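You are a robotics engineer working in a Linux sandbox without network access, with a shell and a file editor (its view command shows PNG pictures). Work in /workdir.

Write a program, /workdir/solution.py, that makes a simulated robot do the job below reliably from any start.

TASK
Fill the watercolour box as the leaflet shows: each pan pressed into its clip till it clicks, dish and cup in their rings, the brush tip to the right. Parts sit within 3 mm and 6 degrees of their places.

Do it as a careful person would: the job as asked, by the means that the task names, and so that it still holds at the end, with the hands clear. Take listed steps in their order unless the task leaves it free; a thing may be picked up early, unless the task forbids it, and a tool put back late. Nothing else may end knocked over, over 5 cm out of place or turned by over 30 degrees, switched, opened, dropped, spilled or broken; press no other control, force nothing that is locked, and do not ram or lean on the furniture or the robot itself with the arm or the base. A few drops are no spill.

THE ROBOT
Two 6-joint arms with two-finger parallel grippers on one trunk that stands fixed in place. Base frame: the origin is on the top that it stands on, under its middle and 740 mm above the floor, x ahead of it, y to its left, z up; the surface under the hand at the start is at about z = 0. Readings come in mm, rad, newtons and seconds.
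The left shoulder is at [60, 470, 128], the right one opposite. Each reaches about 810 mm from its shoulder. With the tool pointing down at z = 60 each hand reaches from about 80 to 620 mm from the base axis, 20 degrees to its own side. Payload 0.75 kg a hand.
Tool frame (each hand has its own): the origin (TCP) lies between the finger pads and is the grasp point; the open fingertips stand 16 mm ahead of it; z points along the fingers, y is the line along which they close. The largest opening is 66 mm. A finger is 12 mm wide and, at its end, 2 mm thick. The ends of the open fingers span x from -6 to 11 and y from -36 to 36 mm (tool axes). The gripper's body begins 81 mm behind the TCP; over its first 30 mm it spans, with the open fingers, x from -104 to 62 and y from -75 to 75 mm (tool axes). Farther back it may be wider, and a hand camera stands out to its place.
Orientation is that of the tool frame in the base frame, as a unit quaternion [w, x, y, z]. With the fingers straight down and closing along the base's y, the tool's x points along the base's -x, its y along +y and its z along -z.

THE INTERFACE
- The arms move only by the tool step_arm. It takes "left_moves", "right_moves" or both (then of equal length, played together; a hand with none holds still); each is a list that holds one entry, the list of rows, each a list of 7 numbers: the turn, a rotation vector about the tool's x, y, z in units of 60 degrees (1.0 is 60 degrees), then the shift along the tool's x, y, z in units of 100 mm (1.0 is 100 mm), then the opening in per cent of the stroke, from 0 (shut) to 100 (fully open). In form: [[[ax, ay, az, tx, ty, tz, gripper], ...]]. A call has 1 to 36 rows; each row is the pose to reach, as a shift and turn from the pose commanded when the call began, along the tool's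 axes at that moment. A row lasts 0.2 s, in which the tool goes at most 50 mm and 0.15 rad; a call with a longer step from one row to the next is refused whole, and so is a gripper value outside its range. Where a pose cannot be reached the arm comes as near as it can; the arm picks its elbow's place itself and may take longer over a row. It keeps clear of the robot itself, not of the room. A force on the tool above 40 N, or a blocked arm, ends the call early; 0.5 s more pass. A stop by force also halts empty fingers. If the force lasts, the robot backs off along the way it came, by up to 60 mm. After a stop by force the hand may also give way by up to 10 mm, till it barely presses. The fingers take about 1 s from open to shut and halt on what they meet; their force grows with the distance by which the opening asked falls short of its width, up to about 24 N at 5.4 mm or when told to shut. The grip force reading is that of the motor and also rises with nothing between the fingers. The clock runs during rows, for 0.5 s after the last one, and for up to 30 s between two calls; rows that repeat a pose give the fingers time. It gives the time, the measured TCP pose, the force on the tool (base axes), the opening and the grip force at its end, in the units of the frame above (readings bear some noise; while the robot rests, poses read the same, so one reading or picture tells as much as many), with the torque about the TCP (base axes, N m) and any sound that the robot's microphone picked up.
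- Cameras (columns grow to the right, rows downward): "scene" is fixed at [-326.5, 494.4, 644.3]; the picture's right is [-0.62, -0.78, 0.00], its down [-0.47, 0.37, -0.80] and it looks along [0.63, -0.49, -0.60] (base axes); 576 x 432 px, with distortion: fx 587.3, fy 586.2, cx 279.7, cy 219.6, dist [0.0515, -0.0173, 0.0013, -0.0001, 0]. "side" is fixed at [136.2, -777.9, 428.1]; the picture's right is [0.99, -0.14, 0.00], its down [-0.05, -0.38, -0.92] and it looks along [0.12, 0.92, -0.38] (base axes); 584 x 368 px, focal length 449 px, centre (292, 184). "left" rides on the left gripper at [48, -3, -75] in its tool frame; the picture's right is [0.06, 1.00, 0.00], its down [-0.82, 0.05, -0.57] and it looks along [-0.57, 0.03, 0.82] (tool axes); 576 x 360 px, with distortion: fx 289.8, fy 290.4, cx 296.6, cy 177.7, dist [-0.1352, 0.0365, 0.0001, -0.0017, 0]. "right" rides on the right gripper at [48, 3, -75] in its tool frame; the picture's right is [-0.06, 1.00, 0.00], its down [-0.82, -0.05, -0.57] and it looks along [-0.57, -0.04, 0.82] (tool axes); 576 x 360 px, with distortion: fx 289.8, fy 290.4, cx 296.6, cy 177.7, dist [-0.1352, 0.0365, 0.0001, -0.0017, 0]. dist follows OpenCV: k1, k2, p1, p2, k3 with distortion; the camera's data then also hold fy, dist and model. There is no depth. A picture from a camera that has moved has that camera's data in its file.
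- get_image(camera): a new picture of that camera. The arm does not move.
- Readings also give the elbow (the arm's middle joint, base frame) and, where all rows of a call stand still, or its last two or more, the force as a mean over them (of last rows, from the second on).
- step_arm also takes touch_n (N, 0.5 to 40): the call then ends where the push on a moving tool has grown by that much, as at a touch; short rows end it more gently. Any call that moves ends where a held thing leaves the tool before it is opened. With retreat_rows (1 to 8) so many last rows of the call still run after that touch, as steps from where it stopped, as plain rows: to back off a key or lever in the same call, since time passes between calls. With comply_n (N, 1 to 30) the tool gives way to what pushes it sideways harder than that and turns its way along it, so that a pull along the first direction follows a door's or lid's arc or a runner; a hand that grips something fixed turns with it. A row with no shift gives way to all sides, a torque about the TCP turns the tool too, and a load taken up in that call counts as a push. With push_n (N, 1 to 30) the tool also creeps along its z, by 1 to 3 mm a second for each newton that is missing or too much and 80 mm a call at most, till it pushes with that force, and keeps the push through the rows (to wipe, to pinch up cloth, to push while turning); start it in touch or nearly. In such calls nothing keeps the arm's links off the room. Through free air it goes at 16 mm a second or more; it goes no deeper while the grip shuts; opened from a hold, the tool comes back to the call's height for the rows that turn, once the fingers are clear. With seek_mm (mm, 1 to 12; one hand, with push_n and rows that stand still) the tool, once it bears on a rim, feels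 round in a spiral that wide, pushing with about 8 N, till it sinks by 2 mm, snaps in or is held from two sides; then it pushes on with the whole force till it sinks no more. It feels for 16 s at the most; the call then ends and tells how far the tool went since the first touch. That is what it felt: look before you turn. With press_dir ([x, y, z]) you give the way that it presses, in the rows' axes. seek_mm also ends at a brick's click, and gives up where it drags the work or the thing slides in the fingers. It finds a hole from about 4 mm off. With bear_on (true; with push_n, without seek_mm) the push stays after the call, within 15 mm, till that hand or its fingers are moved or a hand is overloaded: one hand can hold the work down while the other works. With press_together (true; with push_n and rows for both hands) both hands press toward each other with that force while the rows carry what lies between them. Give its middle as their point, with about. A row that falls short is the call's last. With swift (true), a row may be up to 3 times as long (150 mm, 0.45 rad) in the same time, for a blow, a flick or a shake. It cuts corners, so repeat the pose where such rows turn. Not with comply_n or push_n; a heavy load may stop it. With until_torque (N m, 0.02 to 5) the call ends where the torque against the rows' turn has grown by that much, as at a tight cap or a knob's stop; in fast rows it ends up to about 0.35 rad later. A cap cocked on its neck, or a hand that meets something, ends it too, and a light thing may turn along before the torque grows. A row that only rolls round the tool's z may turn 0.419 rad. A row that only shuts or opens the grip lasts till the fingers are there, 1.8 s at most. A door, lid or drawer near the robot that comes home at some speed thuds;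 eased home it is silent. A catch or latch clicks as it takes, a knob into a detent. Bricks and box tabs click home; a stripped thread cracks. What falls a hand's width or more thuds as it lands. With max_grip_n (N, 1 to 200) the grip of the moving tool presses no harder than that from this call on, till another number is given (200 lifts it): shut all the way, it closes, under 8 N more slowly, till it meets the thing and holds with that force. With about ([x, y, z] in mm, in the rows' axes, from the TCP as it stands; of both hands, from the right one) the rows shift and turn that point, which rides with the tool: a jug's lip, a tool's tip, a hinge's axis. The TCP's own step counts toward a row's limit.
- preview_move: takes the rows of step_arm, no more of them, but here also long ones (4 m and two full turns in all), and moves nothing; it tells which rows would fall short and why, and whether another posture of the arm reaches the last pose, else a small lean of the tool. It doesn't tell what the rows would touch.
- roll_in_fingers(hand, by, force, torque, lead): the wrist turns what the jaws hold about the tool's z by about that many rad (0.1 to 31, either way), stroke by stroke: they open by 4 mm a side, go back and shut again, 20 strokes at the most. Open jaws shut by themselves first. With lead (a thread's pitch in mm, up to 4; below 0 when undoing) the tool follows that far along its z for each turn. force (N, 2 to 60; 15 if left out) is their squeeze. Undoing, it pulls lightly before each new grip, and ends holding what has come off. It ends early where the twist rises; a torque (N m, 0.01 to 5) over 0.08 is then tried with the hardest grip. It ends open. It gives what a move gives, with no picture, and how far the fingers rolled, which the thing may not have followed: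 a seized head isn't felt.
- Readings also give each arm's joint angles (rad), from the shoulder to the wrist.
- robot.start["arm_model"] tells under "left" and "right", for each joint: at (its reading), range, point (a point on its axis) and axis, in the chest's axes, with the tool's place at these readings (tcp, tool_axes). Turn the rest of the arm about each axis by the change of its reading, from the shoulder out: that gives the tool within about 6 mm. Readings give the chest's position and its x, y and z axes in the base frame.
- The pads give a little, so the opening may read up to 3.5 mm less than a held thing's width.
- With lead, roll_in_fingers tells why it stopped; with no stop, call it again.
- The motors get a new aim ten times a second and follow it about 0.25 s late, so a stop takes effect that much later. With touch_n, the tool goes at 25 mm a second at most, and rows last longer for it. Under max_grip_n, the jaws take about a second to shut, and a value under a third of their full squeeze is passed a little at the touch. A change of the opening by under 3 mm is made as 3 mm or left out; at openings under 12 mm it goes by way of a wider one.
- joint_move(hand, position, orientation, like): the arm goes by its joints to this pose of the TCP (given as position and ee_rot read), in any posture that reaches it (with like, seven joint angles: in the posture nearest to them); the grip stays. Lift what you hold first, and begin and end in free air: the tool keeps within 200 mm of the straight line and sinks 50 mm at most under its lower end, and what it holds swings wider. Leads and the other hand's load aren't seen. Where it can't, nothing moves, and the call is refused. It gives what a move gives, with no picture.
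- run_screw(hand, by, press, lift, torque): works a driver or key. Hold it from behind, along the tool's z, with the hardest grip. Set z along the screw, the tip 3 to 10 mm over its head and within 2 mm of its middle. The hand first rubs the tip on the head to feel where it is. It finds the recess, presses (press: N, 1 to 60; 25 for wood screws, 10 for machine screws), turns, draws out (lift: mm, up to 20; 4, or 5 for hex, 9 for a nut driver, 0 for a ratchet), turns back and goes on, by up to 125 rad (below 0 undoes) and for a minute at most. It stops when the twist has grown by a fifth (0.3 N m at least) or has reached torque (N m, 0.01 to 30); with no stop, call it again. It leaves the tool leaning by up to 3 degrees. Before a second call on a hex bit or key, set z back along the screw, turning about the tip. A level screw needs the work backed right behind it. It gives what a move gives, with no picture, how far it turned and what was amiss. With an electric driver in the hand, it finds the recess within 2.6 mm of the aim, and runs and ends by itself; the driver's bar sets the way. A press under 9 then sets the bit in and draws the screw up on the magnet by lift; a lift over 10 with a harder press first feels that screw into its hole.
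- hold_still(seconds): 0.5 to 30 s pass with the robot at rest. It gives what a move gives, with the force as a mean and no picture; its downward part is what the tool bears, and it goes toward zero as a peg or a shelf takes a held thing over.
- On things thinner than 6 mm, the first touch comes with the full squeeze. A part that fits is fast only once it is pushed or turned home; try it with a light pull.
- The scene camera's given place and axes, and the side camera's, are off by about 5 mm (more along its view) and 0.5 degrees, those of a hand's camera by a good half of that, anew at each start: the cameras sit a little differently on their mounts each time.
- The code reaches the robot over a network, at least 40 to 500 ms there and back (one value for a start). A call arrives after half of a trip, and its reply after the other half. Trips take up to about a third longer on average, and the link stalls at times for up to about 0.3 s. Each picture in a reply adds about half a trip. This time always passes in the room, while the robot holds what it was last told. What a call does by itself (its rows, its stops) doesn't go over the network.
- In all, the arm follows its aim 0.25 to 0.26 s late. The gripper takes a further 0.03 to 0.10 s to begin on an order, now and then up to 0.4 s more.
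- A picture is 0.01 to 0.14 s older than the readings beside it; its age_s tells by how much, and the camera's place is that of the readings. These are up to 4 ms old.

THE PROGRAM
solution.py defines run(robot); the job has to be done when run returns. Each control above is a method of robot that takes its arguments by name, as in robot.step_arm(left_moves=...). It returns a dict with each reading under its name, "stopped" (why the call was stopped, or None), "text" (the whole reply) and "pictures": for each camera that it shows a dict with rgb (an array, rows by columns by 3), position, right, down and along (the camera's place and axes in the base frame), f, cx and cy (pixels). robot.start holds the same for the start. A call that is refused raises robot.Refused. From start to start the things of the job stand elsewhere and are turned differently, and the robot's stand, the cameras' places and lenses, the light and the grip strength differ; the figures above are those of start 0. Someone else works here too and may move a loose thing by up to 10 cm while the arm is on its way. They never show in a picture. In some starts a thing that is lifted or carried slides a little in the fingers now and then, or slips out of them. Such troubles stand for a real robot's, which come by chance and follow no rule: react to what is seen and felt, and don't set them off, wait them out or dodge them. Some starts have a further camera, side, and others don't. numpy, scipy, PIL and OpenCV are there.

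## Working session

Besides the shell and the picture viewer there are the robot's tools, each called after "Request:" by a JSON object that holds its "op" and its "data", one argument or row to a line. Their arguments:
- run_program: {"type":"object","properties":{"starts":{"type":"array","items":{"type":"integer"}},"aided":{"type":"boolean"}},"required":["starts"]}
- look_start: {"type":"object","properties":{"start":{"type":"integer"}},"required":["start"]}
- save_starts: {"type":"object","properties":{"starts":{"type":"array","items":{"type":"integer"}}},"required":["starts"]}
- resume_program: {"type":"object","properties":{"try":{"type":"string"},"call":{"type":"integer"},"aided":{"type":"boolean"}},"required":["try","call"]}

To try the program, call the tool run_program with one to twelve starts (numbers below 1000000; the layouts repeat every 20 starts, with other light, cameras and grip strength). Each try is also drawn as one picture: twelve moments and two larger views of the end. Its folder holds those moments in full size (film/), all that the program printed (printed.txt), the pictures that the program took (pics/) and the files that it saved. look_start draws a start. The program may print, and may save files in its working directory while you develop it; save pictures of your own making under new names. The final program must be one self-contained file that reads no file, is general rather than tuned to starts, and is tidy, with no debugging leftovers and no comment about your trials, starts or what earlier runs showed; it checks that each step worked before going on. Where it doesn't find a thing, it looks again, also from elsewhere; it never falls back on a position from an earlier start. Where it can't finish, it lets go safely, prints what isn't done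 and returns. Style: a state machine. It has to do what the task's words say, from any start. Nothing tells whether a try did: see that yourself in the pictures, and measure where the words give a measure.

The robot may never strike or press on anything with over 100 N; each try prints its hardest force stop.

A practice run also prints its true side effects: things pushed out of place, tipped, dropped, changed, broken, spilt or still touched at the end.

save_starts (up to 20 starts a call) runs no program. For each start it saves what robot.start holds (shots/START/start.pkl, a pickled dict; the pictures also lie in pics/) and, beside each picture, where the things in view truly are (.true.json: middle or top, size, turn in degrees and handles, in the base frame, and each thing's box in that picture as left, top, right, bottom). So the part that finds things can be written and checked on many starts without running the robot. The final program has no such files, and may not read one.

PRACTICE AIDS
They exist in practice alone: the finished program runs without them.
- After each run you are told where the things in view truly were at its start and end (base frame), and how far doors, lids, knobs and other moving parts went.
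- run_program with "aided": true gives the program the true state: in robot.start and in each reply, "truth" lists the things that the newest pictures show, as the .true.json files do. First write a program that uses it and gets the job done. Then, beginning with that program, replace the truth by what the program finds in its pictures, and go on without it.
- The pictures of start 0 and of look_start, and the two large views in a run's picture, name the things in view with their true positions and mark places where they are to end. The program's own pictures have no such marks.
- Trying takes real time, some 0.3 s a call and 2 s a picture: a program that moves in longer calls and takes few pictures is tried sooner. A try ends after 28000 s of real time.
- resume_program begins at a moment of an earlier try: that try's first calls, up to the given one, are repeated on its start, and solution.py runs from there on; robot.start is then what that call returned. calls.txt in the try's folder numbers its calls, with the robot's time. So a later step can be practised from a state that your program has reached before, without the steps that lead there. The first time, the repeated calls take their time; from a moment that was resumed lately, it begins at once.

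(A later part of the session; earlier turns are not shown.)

```bash
cd /workdir; wc -l src/*.py dev/hook.py build.sh; cat build.sh; cat dev/hook.py; cat src/a_core.py
```

```text
  303 src/a_core.py
  121 src/b_models.py
  304 src/c_arm.py
  326 src/d_things.py
  238 src/e_plan.py
  476 src/f_job.py
   58 dev/hook.py
    6 build.sh
 1832 total
#!/bin/bash
# build.sh [extra.py|-] [run ncalls]
cd /workdir; X=""; if [ -n "$1" ] && [ "$1" != "-" ]; then X=$1; fi
cat src/a_core.py src/b_models.py src/d_things.py src/c_arm.py src/e_plan.py src/f_job.py $X dev/hook.py > solution.py
if [ -n "$2" ]; then echo "RESUME=('$2',$3)" >> solution.py; fi
python3 -c "import solution"


# ---- development harness (not part of the final program)
import pickle as _pickle, traceback as _tb, time as _time
_LOG=[]; _DBG=[]; _STATE={}
np.set_printoptions(suppress=True,linewidth=220,precision=2)
def tw(T): return (untwist(T)*[1,1,1,57.3,57.3,57.3]).round(2)
def note(*a):
    s=f"[{len(_LOG)} t={_STATE.get('clock',0)}] "+' '.join(str(round(x,2)) if isinstance(x,float) else str(x) for x in a); _DBG.append(s)
    if _STATE.get('echo'): print(s)
class _Logged:
    def __init__(s,robot):
        s._r=robot; s.start=robot.start; s.Refused=robot.Refused; s.old=[]; s.true={}
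        if RESUME:
            s.start,old=_pickle.load(open(f'/workdir/runs/{RESUME[0]}/log.pkl','rb')); s.old=old[:RESUME[1]]
        _STATE['start']=s.start
    def track(s,name,kw,r):
        if isinstance(r,tuple): return
        for side in('left','right'):
            if name=='joint_move' and kw['hand']==side: s.true[side]=pose(from_quaternion(kw['orientation']),kw['position'])
            if name=='step_arm' and side+'_moves' in kw and side in s.true:
                x=np.array(kw[side+'_moves'][0][-1]); s.true[side]=s.true[side]@twist(np.r_[x[3:6]*100,x[:3]*60*DEG])
                if r['stopped']: s.true[side]=pose(from_quaternion(r[side+'_ee_rot']),r[side+'_position'])
    def fix(s,name,kw):
        for side in list(s.true):
            if name=='joint_move' and kw['hand']==side: del s.true[side]
            elif name=='step_arm' and side+'_moves' in kw:
                D=inv(s.true.pop(side))@_ARMS[side].command; rows=[]
                for x in np.array(kw[side+'_moves'][0]):
                    y=untwist(D@twist(np.r_[x[3:6]*100,x[:3]*60*DEG])); rows.append([float(v) for v in(*(y[3:]/(60*DEG)),*(y[:3]/100),x[6])])
                kw[side+'_moves']=[rows]; note('resumed',side,tw(D))
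    def __getattr__(s,name):
        def call(**kw):
            try:
                if s.old:
                    n,kw,r=s.old.pop(0); assert n==name,('replay diverged',len(_LOG),n,name); s.track(n,kw,r)
                    if isinstance(r,tuple): raise s._r.Refused(r[1])
                else:
                    s.fix(name,kw); r=getattr(s._r,name)(**kw)
            except s._r.Refused as e:
                _LOG.append((name,kw,('refused',str(e)))); note('REFUSED',name,e); raise
            _LOG.append((name,kw,r)); _STATE['clock']=r.get('clock',_STATE.get('clock')); 
            if 'truth' in r and r['truth']: _STATE['truth']=r['truth']
            for l in r['text'].split('\n'):
                if l and not l.startswith(('left_','right_','left joints','right joints','chest','clock','stops so')) and name!='get_image' and name!='preview_move': note('  text:',l[:200])
            return r
        return call
_run=run; _ARMS={}; _init=Arm.__init__
def _reg(s,robot,side): _init(s,robot,side); _ARMS[side]=s
Arm.__init__=_reg
RESUME=None
def run(robot):
    try: _run(_Logged(robot))
    except Exception:
        note(_tb.format_exc()); print(_tb.format_exc()[-900:])
    finally:
        if not _STATE.get('replay'):
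            _pickle.dump((_STATE['start'],_LOG),open('log.pkl','wb')); open('dbg.txt','w').write('\n'.join(_DBG)+'\n')
"""Fill the watercolour box: ten pans, the dish, the cup and the brush.

Lengths are in mm, poses are 4 x 4 matrices in the base frame, and a twist is a
shift and a rotation vector. The hand cameras measure each thing against a model
of its edges; the box doubles as the target on which the arms are calibrated.
"""
import re
from collections import Counter, namedtuple
from itertools import product

import cv2
import numpy as np
from scipy.optimize import linear_sum_assignment

X, Y, Z = np.eye(3)
DEG = np.pi / 180


# ---------------------------------------------------------------- geometry

def pose(rotation=np.eye(3), position=(0, 0, 0)):
    T = np.eye(4)
    T[:3, :3], T[:3, 3] = rotation, position
    return T


def shift(x, y, z):
    return pose(position=(x, y, z))


def turn(axis, angle):
    return pose(cv2.Rodrigues(np.asarray(axis, float) * angle)[0])


def twist(x):
    return pose(cv2.Rodrigues(np.array(x[3:6], float))[0], x[:3])


def untwist(T):
    R = T[:3, :3]
    sine = np.array([R[2, 1] - R[1, 2], R[0, 2] - R[2, 0], R[1, 0] - R[0, 1]]) / 2
    angle = np.arctan2(np.linalg.norm(sine), (np.trace(R) - 1) / 2)
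    vector = sine / np.sinc(angle / np.pi) if angle < 3 else cv2.Rodrigues(R.copy())[0].ravel()
    return np.r_[T[:3, 3], vector]


def inv(T):
    return pose(T[:3, :3].T, -T[:3, :3].T @ T[:3, 3])


def place(T, points):
    return np.asarray(points, float) @ T[:3, :3].T + T[:3, 3]


def adjoint(T):
    """Takes a twist in the frame T to the frame that T is given in."""
    R = T[:3, :3]
    return np.block([[R, np.cross(T[:3, 3], R.T).T], [np.zeros((3, 3)), R]])


def unit(v):
    return v / (np.linalg.norm(v, axis=-1, keepdims=True) + 1e-12)


def wrap(angle):
    return (angle + np.pi) % (2 * np.pi) - np.pi


def heading(v):
    return np.arctan2(v[1], v[0])


def between(a, b):
    return np.arccos(np.clip(unit(a) @ unit(b), -1, 1))


def nearest_rotation(M):
    u, _, vt = np.linalg.svd(M)
    return u @ np.diag([1, 1, np.linalg.det(u @ vt)]) @ vt


def from_quaternion(q):
    v = np.array(q[1:], float)
    return turn(unit(v), 2 * np.arctan2(np.linalg.norm(v), q[0]))[:3, :3]


def to_quaternion(T):
    vector = untwist(T)[3:]
    half = np.linalg.norm(vector) / 2
    return [float(np.cos(half)), *map(float, unit(vector) * np.sin(half))]


def downward(position, yaw=0.0, lean=0.0):
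    """The tool pointing down; its camera looks along yaw, and lean swings the tip that way."""
    return shift(*position) @ turn(Z, yaw) @ turn(Y, np.pi - lean)


def spread(mm, degrees):
    """The covariance of a twist from its standard deviations."""
    return np.diag(np.r_[np.ones(3) * mm, np.ones(3) * degrees * DEG] ** 2)


def turned(cov, T):
    """A twist's covariance in the axes of the frame T."""
    axes = adjoint(pose(T[:3, :3]))
    return axes.T @ cov @ axes


def grid(*axes):
    return np.array(list(product(*axes)), float)


def around(reach, step):
    return np.arange(-reach, reach + step / 2, step)


# ---------------------------------------------------------------- pictures

def camera_pose(picture):
    axes = np.array([picture['right'], picture['down'], picture['along']], float).T
    return pose(nearest_rotation(axes), picture['position'])


class View:
    """A picture with the pose of its camera and a mask of what must not be used in it."""

    def __init__(self, picture, T):
        self.T = T
        self.rgb = cv2.GaussianBlur(np.asarray(picture['rgb'], np.float32), (0, 0), 0.6)
        self.focal = np.array([picture['f'], picture.get('fy', picture['f'])])
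        self.centre = np.array([picture['cx'], picture['cy']])
        self.dist = np.array(picture.get('dist', np.zeros(5)), float)
        self.mask = np.zeros(self.rgb.shape[:2], np.uint8)
        self.white = max(np.percentile(self.rgb[:170].mean(2), 98), 60.0)

    @property
    def eye(self):
        return self.T[:3, 3]

    def project(self, points):
        """Pixels of points; those far outside the field of view stay outside the picture."""
        c = (np.asarray(points, float) - self.eye) @ self.T[:3, :3]
        depth = np.maximum(c[..., 2], np.hypot(c[..., 0], c[..., 1]) / 2.2 + 1e-9)
        x, y = c[..., 0] / depth, c[..., 1] / depth
        k1, k2, p1, p2, k3 = self.dist
        r2 = x * x + y * y
        gain = 1 + r2 * (k1 + r2 * (k2 + r2 * k3))
        u = x * gain + 2 * p1 * x * y + p2 * (r2 + 2 * x * x)
        v = y * gain + 2 * p2 * x * y + p1 * (r2 + 2 * y * y)
        return np.stack([u, v], -1) * self.focal + self.centre

    def flat(self, pixels):
        """Pixels as x / z and y / z in the camera's frame."""
        seen = ((np.asarray(pixels, float) - self.centre) / self.focal).reshape(-1, 1, 2)
        return cv2.undistortPointsIter(seen, np.eye(3), self.dist, None, None, (3, 30, 1e-8))[:, 0]

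    def rays(self, pixels):
        flat = self.flat(pixels)
        return unit(np.c_[flat, np.ones(len(flat))]) @ self.T[:3, :3].T

    def on_level(self, pixels, z):
        rays = self.rays(pixels)
        return self.eye + rays * ((z - self.eye[2]) / np.minimum(rays[:, 2], -0.05))[:, None]

    def sample(self, pixels, image=None, method=cv2.INTER_LINEAR):
        """Values at a table (rows, columns, 2) of pixels."""
        return cv2.remap(self.rgb if image is None else image, pixels.astype(np.float32), None,
                         method, borderMode=cv2.BORDER_REPLICATE)

    def usable(self, pixels, mask=None):
        mask = self.mask if mask is None else mask
        last = np.array(mask.shape[::-1]) - 3
        inner = np.clip(pixels, 2, last)
        index = np.rint(inner).astype(int)
        return (inner == pixels).all(-1) & (mask[index[..., 1], index[..., 0]] == 0)

    def covering(self, bodies, margin=3):
        """The view's mask with the outlines of convex bodies added."""
        mask = self.mask.copy()
        for points in bodies:
            if ((points - self.eye) @ self.T[:3, 2]).min() > 1:
                hull = cv2.convexHull(np.rint(self.project(points)).astype(np.int32))
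                cv2.fillConvexPoly(mask, hull, 1)
                cv2.polylines(mask, [hull], True, 1, 2 * margin)
        return mask


# ---------------------------------------------------------------- fitting edges

# Points on the edges of a model, the way that each edge runs, the way across it, and
# which side is the brighter: +1 the one that 'across' points to, -1 the other, 0 unknown.
Edges = namedtuple('Edges', 'points along across bright')
# A fitted pose, the covariance of its twist, the share of the edges in view that lie
# where they should, and the number of those.
Fit = namedtuple('Fit', 'T cov score count')


def line(a, b, across, bright, pitch=2.0):
    a, b = np.asarray(a, float), np.asarray(b, float)
    count = max(2, int(np.linalg.norm(b - a) / pitch) + 1)
    ones = np.ones((count, 1))
    return Edges(np.linspace(a, b, count), ones * unit(b - a), ones * across, ones[:, 0] * bright)


def circle(centre, radius, bright, count=48):
    angles = np.arange(count) * 2 * np.pi / count
    out = np.c_[np.cos(angles), np.sin(angles), np.zeros(count)]
    return Edges(np.asarray(centre) + radius * out, np.cross(Z, out), out, np.full(count, float(bright)))


def join(parts):
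    return Edges(*map(np.concatenate, zip(*parts)))


def only(edges, keep):
    return Edges(*(field[keep] for field in edges))


def drawn(view, model, T, mask):
    """The model's edges in view, their pixels, and the pixel normals toward the bright side."""
    edges = model(place(inv(T), view.eye))
    pixels = view.project(place(T, edges.points))
    keep = view.usable(pixels, mask)
    edges, pixels = only(edges, keep), pixels[keep]
    along = unit(view.project(place(T, edges.points + 0.3 * edges.along)) - pixels)
    normals = along[:, ::-1] * [1, -1]
    across = view.project(place(T, edges.points + 0.3 * edges.across)) - pixels
    side = np.where((across * normals).sum(1) < 0, -1, 1) * np.where(edges.bright < 0, -1, 1)
    return edges, pixels, normals * side[:, None]


def find_edges(view, edges, pixels, normals, reach, mask):
    """Along each normal: the offset of the likeliest edge, its weight and its sense."""
    steps = np.arange(-reach - 1, reach + 1.01, 0.5)
    spots = pixels[:, None] + steps[:, None] * normals[:, None]
    profile = view.sample(spots, method=cv2.INTER_CUBIC)
    slope = profile[:, 2:] - profile[:, :-2]
    pale = profile.min(2)
    sense = np.where(pale[:, 2:] < pale[:, :-2], -1.0, 1.0)
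    strength = np.sqrt((slope ** 2).mean(2)) / view.white
    strength *= np.where(edges.bright[:, None] == 0, 1, sense)
    before, middle, after = strength[:, :-2], strength[:, 1:-1], strength[:, 2:]
    steps = steps[2:-2]
    merit = middle / (abs(middle) + 0.06) * np.exp(-0.5 * (steps / reach) ** 2)
    merit *= (middle >= before) & (middle > after) & (middle > 0.014)
    merit *= view.usable(spots[:, 2:-2], mask)
    best = np.arange(len(pixels)), merit.argmax(1)
    bend = np.minimum(before[best] - 2 * middle[best] + after[best], -1e-9)
    offset = steps[best[1]] + np.clip(0.25 * (before[best] - after[best]) / bend, -0.5, 0.5)
    weight = (merit[best] > 0) * middle[best] / (abs(middle[best]) + 0.04)
    return offset, weight, sense[:, 1:-1][best]


def fit(view, model, prior, cov, reaches=(6, 4, 3, 2, 2), mask=None, start=None):
    """Fits a model's pose to the picture, with a Gaussian prior on its twist.

    Blur and glare move each edge toward its dark side; that is fitted along with the pose.
    """
    known = np.zeros((7, 7))
    known[:6, :6], known[6, 6] = np.linalg.inv(cov), 4.0
    state = np.r_[np.zeros(6) if start is None else untwist(inv(prior) @ start), 0.0]
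    nudges = np.r_[np.full(3, 0.05), np.full(3, 0.001)]
    for reach in reaches:
        T = prior @ twist(state)
        edges, pixels, normals = drawn(view, model, T, mask)
        if len(pixels) < 12:
            return Fit(prior, cov, 0.0, 0)
        offset, weight, sense = find_edges(view, edges, pixels, normals, reach, mask)
        nudged = [prior @ twist(state[:6] + d) for d in np.diag(nudges)]
        J = np.array([((view.project(place(N, edges.points)) - pixels) * normals).sum(1)
                      for N in nudged]).T / nudges
        J = np.c_[J, -sense]
        offset += sense * state[6]
        step = np.zeros(7)
        for scale in (reach, reach / 2, reach / 4, reach / 4):
            weighted = J.T * (weight / (1 + ((offset - J @ step) / scale) ** 2))
            information = weighted @ J + known
            step = np.linalg.solve(information, weighted @ offset - known @ state)
        state += step
    good = (weight > 0) & (abs(offset - J @ step) < 0.8)
    return Fit(prior @ twist(state), np.linalg.inv(information)[:6, :6], good.mean(), int(good.sum()))


def contrasts(view, model, T, twists, blur, mask=None):
    """For each of the poses T @ twist, how much contrast the model's edges meet there."""
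    edges, _, normals = drawn(view, model, T, mask)
    if len(normals) < 12:
        return np.zeros(len(twists))
    every = slice(None, None, len(normals) // 300 + 1)
    edges, normals = only(edges, every), normals[every]
    grey = cv2.GaussianBlur(view.rgb.min(2), (0, 0), blur) * (blur / view.white)
    slopes = np.dstack(np.gradient(grey)[::-1])
    poses = np.array([T @ twist(x) for x in twists])
    pixels = view.project(edges.points @ poses[:, :3, :3].transpose(0, 2, 1) + poses[:, None, :3, 3])
    contrast = (view.sample(pixels, slopes) * normals).sum(2)
    contrast = np.where(edges.bright == 0, abs(contrast), contrast)
    return (np.tanh(contrast / 0.08) * view.usable(pixels, mask)).sum(1)


def sweep(views, model, T, twists, blur=1.5, mask=None):
    """Of the poses T @ twist, the one whose edges meet the most contrast in all views."""
    total = sum(contrasts(view, model, T, twists, blur, mask) for view in views)
    return T @ twist(twists[total.argmax()]) if total.any() else T
```

```bash
cd /workdir; cat src/b_models.py
```

```text
# ---------------------------------------------------------------- the gripper

# 'The tip' is the frame with the tool's axes midway between the ends of the fingers.
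TIP = shift(3, 0, 16)
FULL_OPENING = 66.0


def finger_edges(opening):
    parts = []
    for side in (1, -1):
        y = side * opening / 2
        parts += [line((5.4, y + side * 2.8, -2), (13.1, y + side * 19, -40), X, 1, 1.5),
                  line((3.5, y, 0), (-3.5, y, 0), -side * Y, 1, 0.7),
                  line((-5.7, y + side * 0.2, -2), (-18.9, y + side * 3.8, -40), -side * Y, 1, 1.5)]
    return join(parts)


def finger_bodies(opening, length):
    """The corners of both fingers, from their ends to that far back."""
    corners = [(5, 0, 0), (5, 2, 0), (-5, 0, 0), (-5, 2, 0)]
    corners += [(x, y, -length) for x in (5 + 0.2 * length, -5 - 0.35 * length)
                for y in (0.05 * length, 2 + 0.43 * length)]
    return [(np.array(corners) + [0, opening / 2, 0]) * [1, side, 1] for side in (1, -1)]


def gripper_shadow(opening):
    """The convex parts of the gripper that its own camera sees."""
    rack = grid((-20, 30), (opening / 2 + 4, opening / 2 + 60), (-70, -66))
    rack[rack[:, 0] < 0, 2] += 30
    return finger_bodies(opening, 70) + [rack, rack * [1, -1, 1]]


# ---------------------------------------------------------------- the box

# The box's frame lies on the table under its middle; the rings are toward -y, on the right.
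BOARD_TOP, FLOOR, RAIL, RIM = 12.0, 16.1, 19.9, 20.7
BOX_HALF = np.array([78.0, 108.0])
ROWS, COLUMNS = (44.0, -12.0), (82.0, 56.0, 30.0, 4.0, -22.0)
DISH_RING, CUP_RING = (42.1, -72.6), (-18.0, -72.6)
HOLDERS = ((-55.5, 0.0), (-55.5, 60.0))


def box_walls():
    """The top edges of the box's walls, and the height of the foot of those that show there."""
    walls = []
    for inset, facing, foot in ((0, 1, np.nan), (3, -1, FLOOR)):
        x, y = BOX_HALF - inset
        for s in (1, -1):
            walls += [(line((s * x, -100, RIM), (s * x, 100, RIM), s * facing * X, 1, 2.5), foot),
                      (line((-70, s * y, RIM), (70, s * y, RIM), s * facing * Y, 1, 2.5), foot)]
    plain = []
    for x, s in product(ROWS, (1, -1)):
        plain.append(line((x + s * 18.6, -34, RAIL), (x + s * 18.6, 94, RAIL), s * X, 1, 3))
        for y in COLUMNS:
            plain.append(line((x + s * 15.6, y - 6, RAIL), (x + s * 15.6, y + 6, RAIL), -s * X, 1, 3))
        for y in 95 - 26 * np.arange(6) + s * 2.85:
            plain.append(line((x - 11, y, RAIL - 0.2), (x + 11, y, RAIL - 0.2), s * Y, 1, 2))
    for centre, radius in ((DISH_RING, 25.9), (CUP_RING, 17.9)):
        inner = circle((*centre, RIM + 0.2), radius, 1, 40)
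        plain += [inner._replace(across=-inner.across), circle((*centre, RIM + 0.2), radius + 1.8, 1, 40)]
    walls += [(edges, np.nan) for edges in plain]
    return join(e for e, _ in walls), np.concatenate([np.full(len(e.points), z) for e, z in walls])


BOX_WALLS, BOX_FEET = box_walls()


def box_edges(eye):
    """A wall turned away shows its top edge; the black rim, seen from inside, its foot."""
    facing = ((eye - BOX_WALLS.points) * BOX_WALLS.across).sum(1) > 0
    points = BOX_WALLS.points.copy()
    points[facing, 2] = BOX_FEET[facing]
    return only(BOX_WALLS._replace(points=points), ~np.isnan(points[:, 2]))


def rim_edges(eye):
    edges = box_edges(eye)
    return only(edges, (abs(edges.points[:, :2]) > BOX_HALF - 3.5).any(1) & (
        (edges.points * edges.across).sum(1) < 0))


def box_guesses(view, near, count=3):
    """Where, seen from above, a bright field of the box's size has a dark border."""
    pitch, half = 3.0, 110
    steps = np.arange(-half, half + 1) * pitch
    plan = grid(steps, steps, [RAIL]).reshape(len(steps), len(steps), 3)
    inward = (BOX_HALF - 3 - abs(plan[half - 45:half + 46, half - 45:half + 46, :2])).min(2)
    template = ((inward > 1) & (inward < 13)) * 1.0 - ((inward < -1) & (inward > -13))
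    template = (template - template[template != 0].mean() * abs(template)).astype(np.float32)
    found = []
    for yaw in np.arange(-40, 41, 4) * DEG:
        frame = shift(*near[:2], 0) @ turn(Z, yaw)
        pixels = view.project(place(frame, plan))
        bright = np.tanh((view.sample(pixels).min(2) / view.white - 0.55) / 0.12)
        match = cv2.filter2D((bright * view.usable(pixels)).astype(np.float32), -1, template,
                             borderType=cv2.BORDER_CONSTANT)
        i, j = np.unravel_index(match.argmax(), match.shape)
        found.append((match.max(), frame @ shift(steps[i], steps[j], 0)))
    return [T for _, T in sorted(found, key=lambda item: -item[0])[:count]]


# ---------------------------------------------------------------- the board and the leaflet

BOARD_HALF = np.array([140.0, 350.0])
# The leaflet's frame is at the middle of its foot; it leans back, toward +x.
LEAFLET_HALF, LEAFLET_LEAN = np.array([210.0, 152.0]), 29.5 * DEG


def board_edges(eye):
    x, y = BOARD_HALF
    return join(edges for s in (1, -1) for edges in (
        line((s * x, -y, BOARD_TOP), (s * x, y, BOARD_TOP), s * X, 1, 6),
        line((-x, s * y, BOARD_TOP), (x, s * y, BOARD_TOP), s * Y, 1, 6)))


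def leaflet_edges(eye):
    foot, slope = LEAFLET_HALF[0] * Y, turn(Y, LEAFLET_LEAN)[:3, 2]
    sides = [line(s * foot, s * foot + 150 * slope, -s * Y, 1, 4) for s in (1, -1)]
    return join(sides + [line(-foot, foot, X, 1, 4)])
```

```bash
cd /workdir; cat src/d_things.py
```

```text
# ---------------------------------------------------------------- the things

# A thing's frame is at its middle, with z up as it sits in the box and x along its length.
PAN_HALF = np.array([15.0, 9.5, 6.0])
PAINT = np.array([13.75, 8.27, 6.0])
CORNERS = grid((-1, 1), (-1, 1), (-1, 1))
FERRULE, BUTT = -29.7, 76.5


def pan_lines():
    axes, outline = np.eye(3), []
    for k, first, second in product(range(3), (1, -1), (1, -1)):
        faces = np.array([first * axes[(k + 1) % 3], second * axes[(k + 2) % 3]])
        out, run = faces.sum(0), axes[k] * (PAN_HALF[k] - 1.2)
        middle = np.clip(out * PAN_HALF, (-14.75, -9.27, -5.0), (14.75, 9.27, 5.9))  # rounded edges
        outline.append((faces, line(middle - run, middle + run, out, -1, 1.0)))
    paint = []
    for k, side in product((0, 1), (1, -1)):
        middle, run = (side * axes[k] + Z) * PAINT, axes[1 - k] * (PAINT[1 - k] - 1.2)
        paint.append(line(middle - run, middle + run, side * axes[k], 1, 1.0))
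    return outline, join(paint)


PAN_OUTLINE, PAINT_OUTLINE = pan_lines()


def pan_edges(eye):
    """The outline, and within it the paint or the creases around the bottom."""
    parts = []
    for faces, edges in PAN_OUTLINE:
        facing = (faces @ eye - abs(faces) @ PAN_HALF) / np.linalg.norm(eye)
        if (facing > 0).sum() == 1:
            parts.append(edges)
        elif facing.min() > 0.2 and faces[:, 2].min() < 0:
            parts.append(edges._replace(bright=0 * edges.bright))
    return join(parts + [PAINT_OUTLINE] * int(unit(eye - PAINT * Z)[2] > 0.2))


def round_outline(eye, radius, half, bright):
    parts = []
    for end in (1, -1):
        ring = circle(end * half * Z, radius, bright, 90)
        outline = (ring.across @ eye > radius) != (end * eye[2] > half)
        parts.append(only(ring._replace(across=ring.across + end * Z), outline))
    off_axis = np.hypot(*eye[:2])
    for side in (1, -1) if off_axis > radius else ():
        out = turn(Z, heading(eye) + side * np.arccos(radius / off_axis))[:3, 0]
        parts.append(line(radius * out - (half - 1) * Z, radius * out + (half - 1) * Z, out, bright, 1.5))
    return parts


def dish_edges(eye):
    mouth = [circle(7.7 * Z, 21.6, 1, 70)] * int(unit(eye)[2] > 0.3)
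    return join(round_outline(eye, 24.3, 7.7, -1) + mouth)


def cup_outline(eye):
    return join(round_outline(eye, 16.4, 16.8, 1))


def cup_edges(eye):
    """The copper mirrors the table where it is seen at a glance, so there only the mouth counts."""
    outline, facing = cup_outline(eye), unit(eye - 17 * Z)[2]
    if facing < 0.2:
        return outline
    wall = only(outline, (outline.points[:, 2] < 14) & (facing < 0.8))
    return join([circle(16.8 * Z, 15.4, 1, 90), wall])


def brush_edges(eye):
    side = unit(np.cross(X, eye))
    near = np.cross(side, X)
    parts = [line(FERRULE * X + 4.4 * near - 2 * side, FERRULE * X + 4.4 * near + 2 * side, -X, 1, 0.4),
             line(BUTT * X - 1.5 * side, BUTT * X + 1.5 * side, X, 1, 0.4)]
    outline = ((-73, 1.8, -62, 4.2), (-61, 4.3, -54, 4.3), (-28, 4.8, 61, 4.8), (63, 4.6, 75, 2.95))
    for (a, first, b, last), s in product(outline, (1, -1)):
        parts.append(line(a * X + s * first * side, b * X + s * last * side, s * side, 1, 1.5))
    return join(parts)


def round_hull(radius, half):
    return np.concatenate([circle(z * Z, radius, 0, 16).points for z in (half, -half)])


# half: half its size; hull: points on its outside; edges, on_white: its model, and that over the box;
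# spins: the turns about z that leave it as it was; rests: the ways in which it can lie;
# depths: how far above its middle the fingers may end while it is put in the box, best first;
# beyond: how far past its middle they reach to set it down elsewhere.
Kind = namedtuple('Kind', 'name half hull edges on_white spins rests depths beyond')
UPRIGHT, OVER = np.eye(4), turn(X, np.pi)
ROUND_SPINS = [turn(Z, angle) for angle in np.arange(0, 360, 15) * DEG]
ROUND_RESTS = [UPRIGHT, OVER] + [spin @ turn(Y, np.pi / 2) for spin in ROUND_SPINS[::3]]
PAN_RESTS = [UPRIGHT, OVER] + [rest for s in (1, -1) for rest in (
    turn(X, s * np.pi / 2), turn(Z, np.pi / 2) @ turn(Y, s * np.pi / 2))]
BRUSH_HULL = grid(around(76, 9.5), (-5, 5), (-5, 5))
PAN = Kind('pan', PAN_HALF, CORNERS * PAN_HALF, pan_edges, pan_edges,
           ROUND_SPINS[::12], PAN_RESTS, (0.8,), -1.0)
DISH = Kind('dish', np.array([24.5, 24.5, 8.0]), round_hull(24.5, 8), dish_edges, dish_edges,
            ROUND_SPINS, ROUND_RESTS, (0.3,), 3.0)
CUP = Kind('cup', np.array([16.5, 16.5, 17.0]), round_hull(16.5, 17), cup_edges, cup_outline,
           ROUND_SPINS, ROUND_RESTS, (2.0, 8.0), 5.0)
BRUSH = Kind('brush', np.array([76.5, 5.0, 5.0]), BRUSH_HULL, brush_edges, brush_edges,
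             [UPRIGHT], [UPRIGHT], (-5.0, -3.5), 2.0)

# The leaflet's order: the far row of pans from the left, the near row, dish, cup and brush.
COLOURS = {'yellow': (230, 206, 28), 'orange': (231, 119, 22), 'red': (211, 36, 30),
           'pink': (228, 126, 156), 'violet': (120, 52, 142), 'blue': (48, 71, 175),
           'teal': (29, 160, 155), 'green': (53, 140, 38), 'brown': (130, 66, 30), 'black': (42, 37, 34)}
HOMES = {name: (PAN, shift(x, y, FLOOR + 6)) for name, (x, y) in zip(COLOURS, product(ROWS, COLUMNS))}
HOMES.update(dish=(DISH, shift(*DISH_RING, FLOOR + 8)), cup=(CUP, shift(*CUP_RING, FLOOR + 17)),
             brush=(BRUSH, shift(HOLDERS[0][0], 19.0, 27.0) @ turn(Z, np.pi / 2)))


class Thing:
    """A thing as it was seen: its pose, how well it fitted, how good that sight was, and its paint."""

    def __init__(self, kind, T, score=0.0, quality=0.0, paint=None):
        self.kind, self.T, self.score, self.quality, self.paint = kind, T, score, quality, paint
        self.side_views = None

    @property
    def middle(self):
        return self.T[:3, 3]

    @property
    def known(self):
        return self.kind is not PAN or self.paint is not None

    @property
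    def hull(self):
        return place(self.T, self.kind.hull)

    def is_at(self, point):
        """Whether a point lies within its footprint."""
        return (abs(place(inv(self.T), (*point[:2], self.middle[2]))) < self.kind.half + 4).all()


# ---------------------------------------------------------------- finding the things

LYING, TILTED = spread(np.array([6, 6, 0.8]), np.array([1.5, 1.5, 12])), spread(5, 12)
DISC = np.concatenate([circle((0, 0, 0), r, 0, int(30 * r)).points for r in (0.2, 0.4, 0.6, 0.78)])
Patch = namedtuple('Patch', 'look pixel length width yaw')


def vividness(rgb):
    return 1 - (rgb.min(-1) + 10) / (rgb.max(-1) + 10)


def patches(view):
    """The compact patches that stand out as white, as vivid or as a hole in white."""
    found = []
    for look, image, levels in (('vivid', vividness(view.rgb), np.arange(0.72, 0.3, -0.06)),
                                ('white', view.rgb.min(2), np.arange(60, 250, 10))):
        for level in levels:
            shown = ((image > level) & (view.mask == 0)).astype(np.uint8)
            contours, tree = cv2.findContours(shown, cv2.RETR_CCOMP, cv2.CHAIN_APPROX_SIMPLE)
            for index, contour in enumerate(contours):
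                area, hull, hole = cv2.contourArea(contour), cv2.convexHull(contour), tree[0, index, 3] >= 0
                if area < 100 or area < 0.8 * cv2.contourArea(hull) or (hole and look == 'vivid'):
                    continue
                flat = view.on_level(hull[:, 0], 22.0)[:, :2].astype(np.float32)
                middle, size, angle = cv2.minAreaRect(flat)
                patch = Patch('hole' if hole else look, view.project((*middle, 22.0)), max(size), min(size),
                              (angle + 90 * (size[1] > size[0])) * DEG)
                if not any(other.look == patch.look and np.hypot(*(other.pixel - patch.pixel)) < 3
                           and abs(other.width / patch.width - 1) < 0.2 for other in found):
                    found.append(patch)
    return found


def resting(view, table, kind, patch, rotation, spot=(0, 0, 0), lift=0.0):
    """The pose of a thing that lies on whatever is under it, with a spot of it on a patch."""
    T = turn(Z, patch.yaw) @ rotation
    spot, height = place(T, spot), lift - place(T, kind.hull)[:, 2].min()
    ground = table.ground(view.on_level([patch.pixel], BOARD_TOP + height + spot[2])[0] - spot)
    return shift(*(view.on_level([patch.pixel], ground + height + spot[2])[0] - spot)) @ T


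def guesses(view, table, patch):
    """What a patch may be: for each kind that has its size, the poses to try."""
    def sized(shortest, longest, narrowest, widest):
        return shortest < patch.length < longest and narrowest < patch.width < widest

    def lying(kind):
        return kind, [resting(view, table, kind, patch, rest) for rest in kind.rests]

    if patch.look != 'white' and sized(19, 34, 10, 22):
        yield PAN, [resting(view, table, PAN, patch, UPRIGHT, PAINT * Z)]
    if patch.look == 'white' and sized(18, 44, 9, 34):
        yield lying(PAN)
    if patch.look == 'white' and sized(43, 70, 15, 62):
        yield lying(DISH)
    if patch.look == 'vivid' and sized(28, 68, 26, 52):
        yield lying(CUP)
    if patch.look == 'vivid' and sized(55, 125, 6, 17):
        spots = (FERRULE + patch.length / 2, BUTT - patch.length / 2)
        yield BRUSH, [resting(view, table, BRUSH, patch, spin, x * X, lift)
                      for spin, x, lift in product(ROUND_SPINS[::12], spots, (0, 6))]


def merit(found):
    """The edges that were found, less those that are missing."""
    return found.count * (2 - 1 / max(found.score, 0.1))


def settled(T, noise):
    """The pose without a tilt that is too small to be real."""
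    k = abs(T[2, :3]).argmax()
    up = T[:3, k] * np.sign(T[2, k])
    tilt = between(up, Z)
    return T if tilt > noise else pose(turn(unit(np.cross(up, Z)), tilt)[:3, :3] @ T[:3, :3], T[:3, 3])


def end_seen(view, kind, T):
    """How clearly a thing's top (up to 1) or its bottom (down to -1) shows, and the colours there."""
    height = place(inv(T), view.eye)[2]
    pixels = view.project(place(T, (DISC + np.sign(height) * Z) * kind.half))
    usable = view.usable(pixels)
    if abs(height) < kind.half[2] or usable.mean() < 0.5:
        return 0.0, None
    narrowest = min(cv2.minAreaRect(pixels.astype(np.float32))[1])
    return np.sign(height) * np.clip((narrowest - 5) / 4, 0, 1), view.sample(pixels[None, usable])[0]


def right_way_up(view, kind, T):
    """From -1 to 1, whether the end in view looks as it should: painted or hollow on top, else plain."""
    clear, colours = end_seen(view, kind, T)
    if colours is None or kind not in (PAN, CUP):
        return 0.0
    if kind is PAN:
        colour = np.median(colours, axis=0)
        top = max(vividness(colour) - 0.33, 0.28 - colour.max() / view.white) / 0.08
    else:
        reddest = np.percentile((colours[:, 1] + 2) / (colours[:, 0] + 2), 10)  # copper mirrored in copper
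        darkest, brightest = np.percentile(colours[:, 0] + 1, (5, 90))
        top = max(0.35 - reddest, (0.6 - darkest / brightest) / 2) / 0.07
    return np.clip(top, -1, 1) * clear


def explain(view, table, kind, poses, least=0.68):
    """The thing that fits the picture best from these poses, or None. Only a step can tilt it."""
    def rating(found):
        return merit(found) + 6 * found.T[2, 2] + 100 * min(0.1, right_way_up(view, kind, found.T))

    distance = np.linalg.norm(poses[0][:3, 3] - view.eye)
    reaches = (min(12, int(1500 / distance)), 4, 3, 2, 2)
    best = max((fit(view, kind.edges, T, turned(LYING, T), reaches) for T in poses), key=rating)
    uneven = table.uneven(kind, best.T[:3, 3])
    if uneven and 0.35 < best.score < 0.88:
        tilt = np.arctan(BOARD_TOP / kind.half[0] / 1.5)
        starts = [pose((turn(spin[:3, 0], tilt) @ best.T)[:3, :3], best.T[:3, 3]) for spin in ROUND_SPINS[::4]]
        tilted = max((fit(view, kind.edges, T, TILTED, (4,) + reaches[1:]) for T in starts), key=rating)
        best = tilted if tilted.score > max(0.8, best.score + 0.1) else best
    whole = len(kind.edges(place(inv(best.T), view.eye)).points)
    if best.score < least or best.count < 0.35 * whole:
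        return None
    T = settled(best.T, 7 * DEG if uneven else np.pi)
    clear, colours = end_seen(view, kind, T)
    paint = np.median(colours, axis=0) if kind is PAN and clear > 0.3 and T[2, 2] > 0.65 else None
    telling = 1 if kind is BRUSH else 0.3 + 0.7 * abs(clear)
    return Thing(kind, T, best.score, telling * merit(best) / whole / distance, paint)


def triangulated(table, thing, views):
    """A thing's pose from several views, which tell its height better than one does."""
    T, cov = thing.T, turned(spread(4, np.array([3, 3, 6])), thing.T)
    for view in views:
        found = fit(view, thing.kind.edges, T, cov, (8, 5, 3, 2, 2))
        if found.score < 0.7:
            return thing.T
        T, cov = found.T, found.cov + spread(0.3, 0.2)
    return settled(T, 4 * DEG if table.uneven(thing.kind, T[:3, 3]) else np.pi)


def found_again(view, table, thing):
    """A thing near the pose that it had before, or None."""
    shifts = grid(around(12, 1.5), around(12, 1.5), (0,), (0,), (0,), around(8, 4) * DEG)
    T = sweep([view], thing.kind.edges, thing.T, shifts @ adjoint(pose(thing.T[:3, :3])), 2.0)
    poses = [T, T @ OVER] if right_way_up(view, thing.kind, T) < -0.6 else [T]
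    again = explain(view, table, thing.kind, poses, 0.55)
    if again is not None:
        again.quality = max(1.15 * again.quality, thing.quality * (again.score > 0.8))
    return again


def find_things(view, table, kinds, expected=(), inside=False):
    """The loose things in a view. White patches in the box count only where inside is set."""
    found = [thing for thing in (found_again(view, table, thing) for thing in expected) if thing]
    for patch in sorted(patches(view), key=lambda patch: patch.look == 'white'):
        point = view.on_level([patch.pixel], 22.0)[0]
        known = [thing for thing in found if thing.score > 0.9 and thing.T[2, 2] > 0.9]
        if (table.open_to_search(point, inside or patch.look != 'white') and unit(view.eye - point)[2] > 0.55
                and not any(thing.is_at(point) for thing in known)):
            found += filter(None, (explain(view, table, kind, poses)
                                   for kind, poses in guesses(view, table, patch) if kind in kinds))
    return sifted(found)


def sifted(things):
    """Of things that were seen in the same place, the one that was seen best."""
    kept = []
    for thing in sorted(things, key=lambda thing: -thing.quality):
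        same = [other for other in kept if other.is_at(thing.middle) or thing.is_at(other.middle)
                or other.kind is thing.kind is not PAN]
        if not same:
            kept.append(thing)
    return kept


def name_colours(paints):
    """Which colour each paint is, under the light that explains them all best."""
    casts = np.exp(grid(around(0.2, 0.1), [0], around(0.2, 0.1)))
    shades = around(0.24, 0.08)
    seen = np.log(np.array(paints) + 40.0)
    best = np.inf, None, None
    for level, cast in product(np.exp(around(0.7, 0.1)), casts):
        expected = np.exp(shades)[:, None, None] * level * cast * np.array(list(COLOURS.values()))
        misses = ((seen[:, None, None] - np.log(np.minimum(expected, 255) + 40)) ** 2).sum(3)
        costs = (misses + 0.5 * shades[:, None] ** 2).min(1)
        rows, columns = linear_sum_assignment(costs)
        total = costs[rows, columns].sum() + 0.3 * (np.log(cast) ** 2).sum() + 0.02 * np.log(level) ** 2
        if total < best[0]:
            best = total, costs, zip(rows, columns)
    return {list(COLOURS)[column]: row for row, column in best[2] if best[1][row, column] < 0.25}
```

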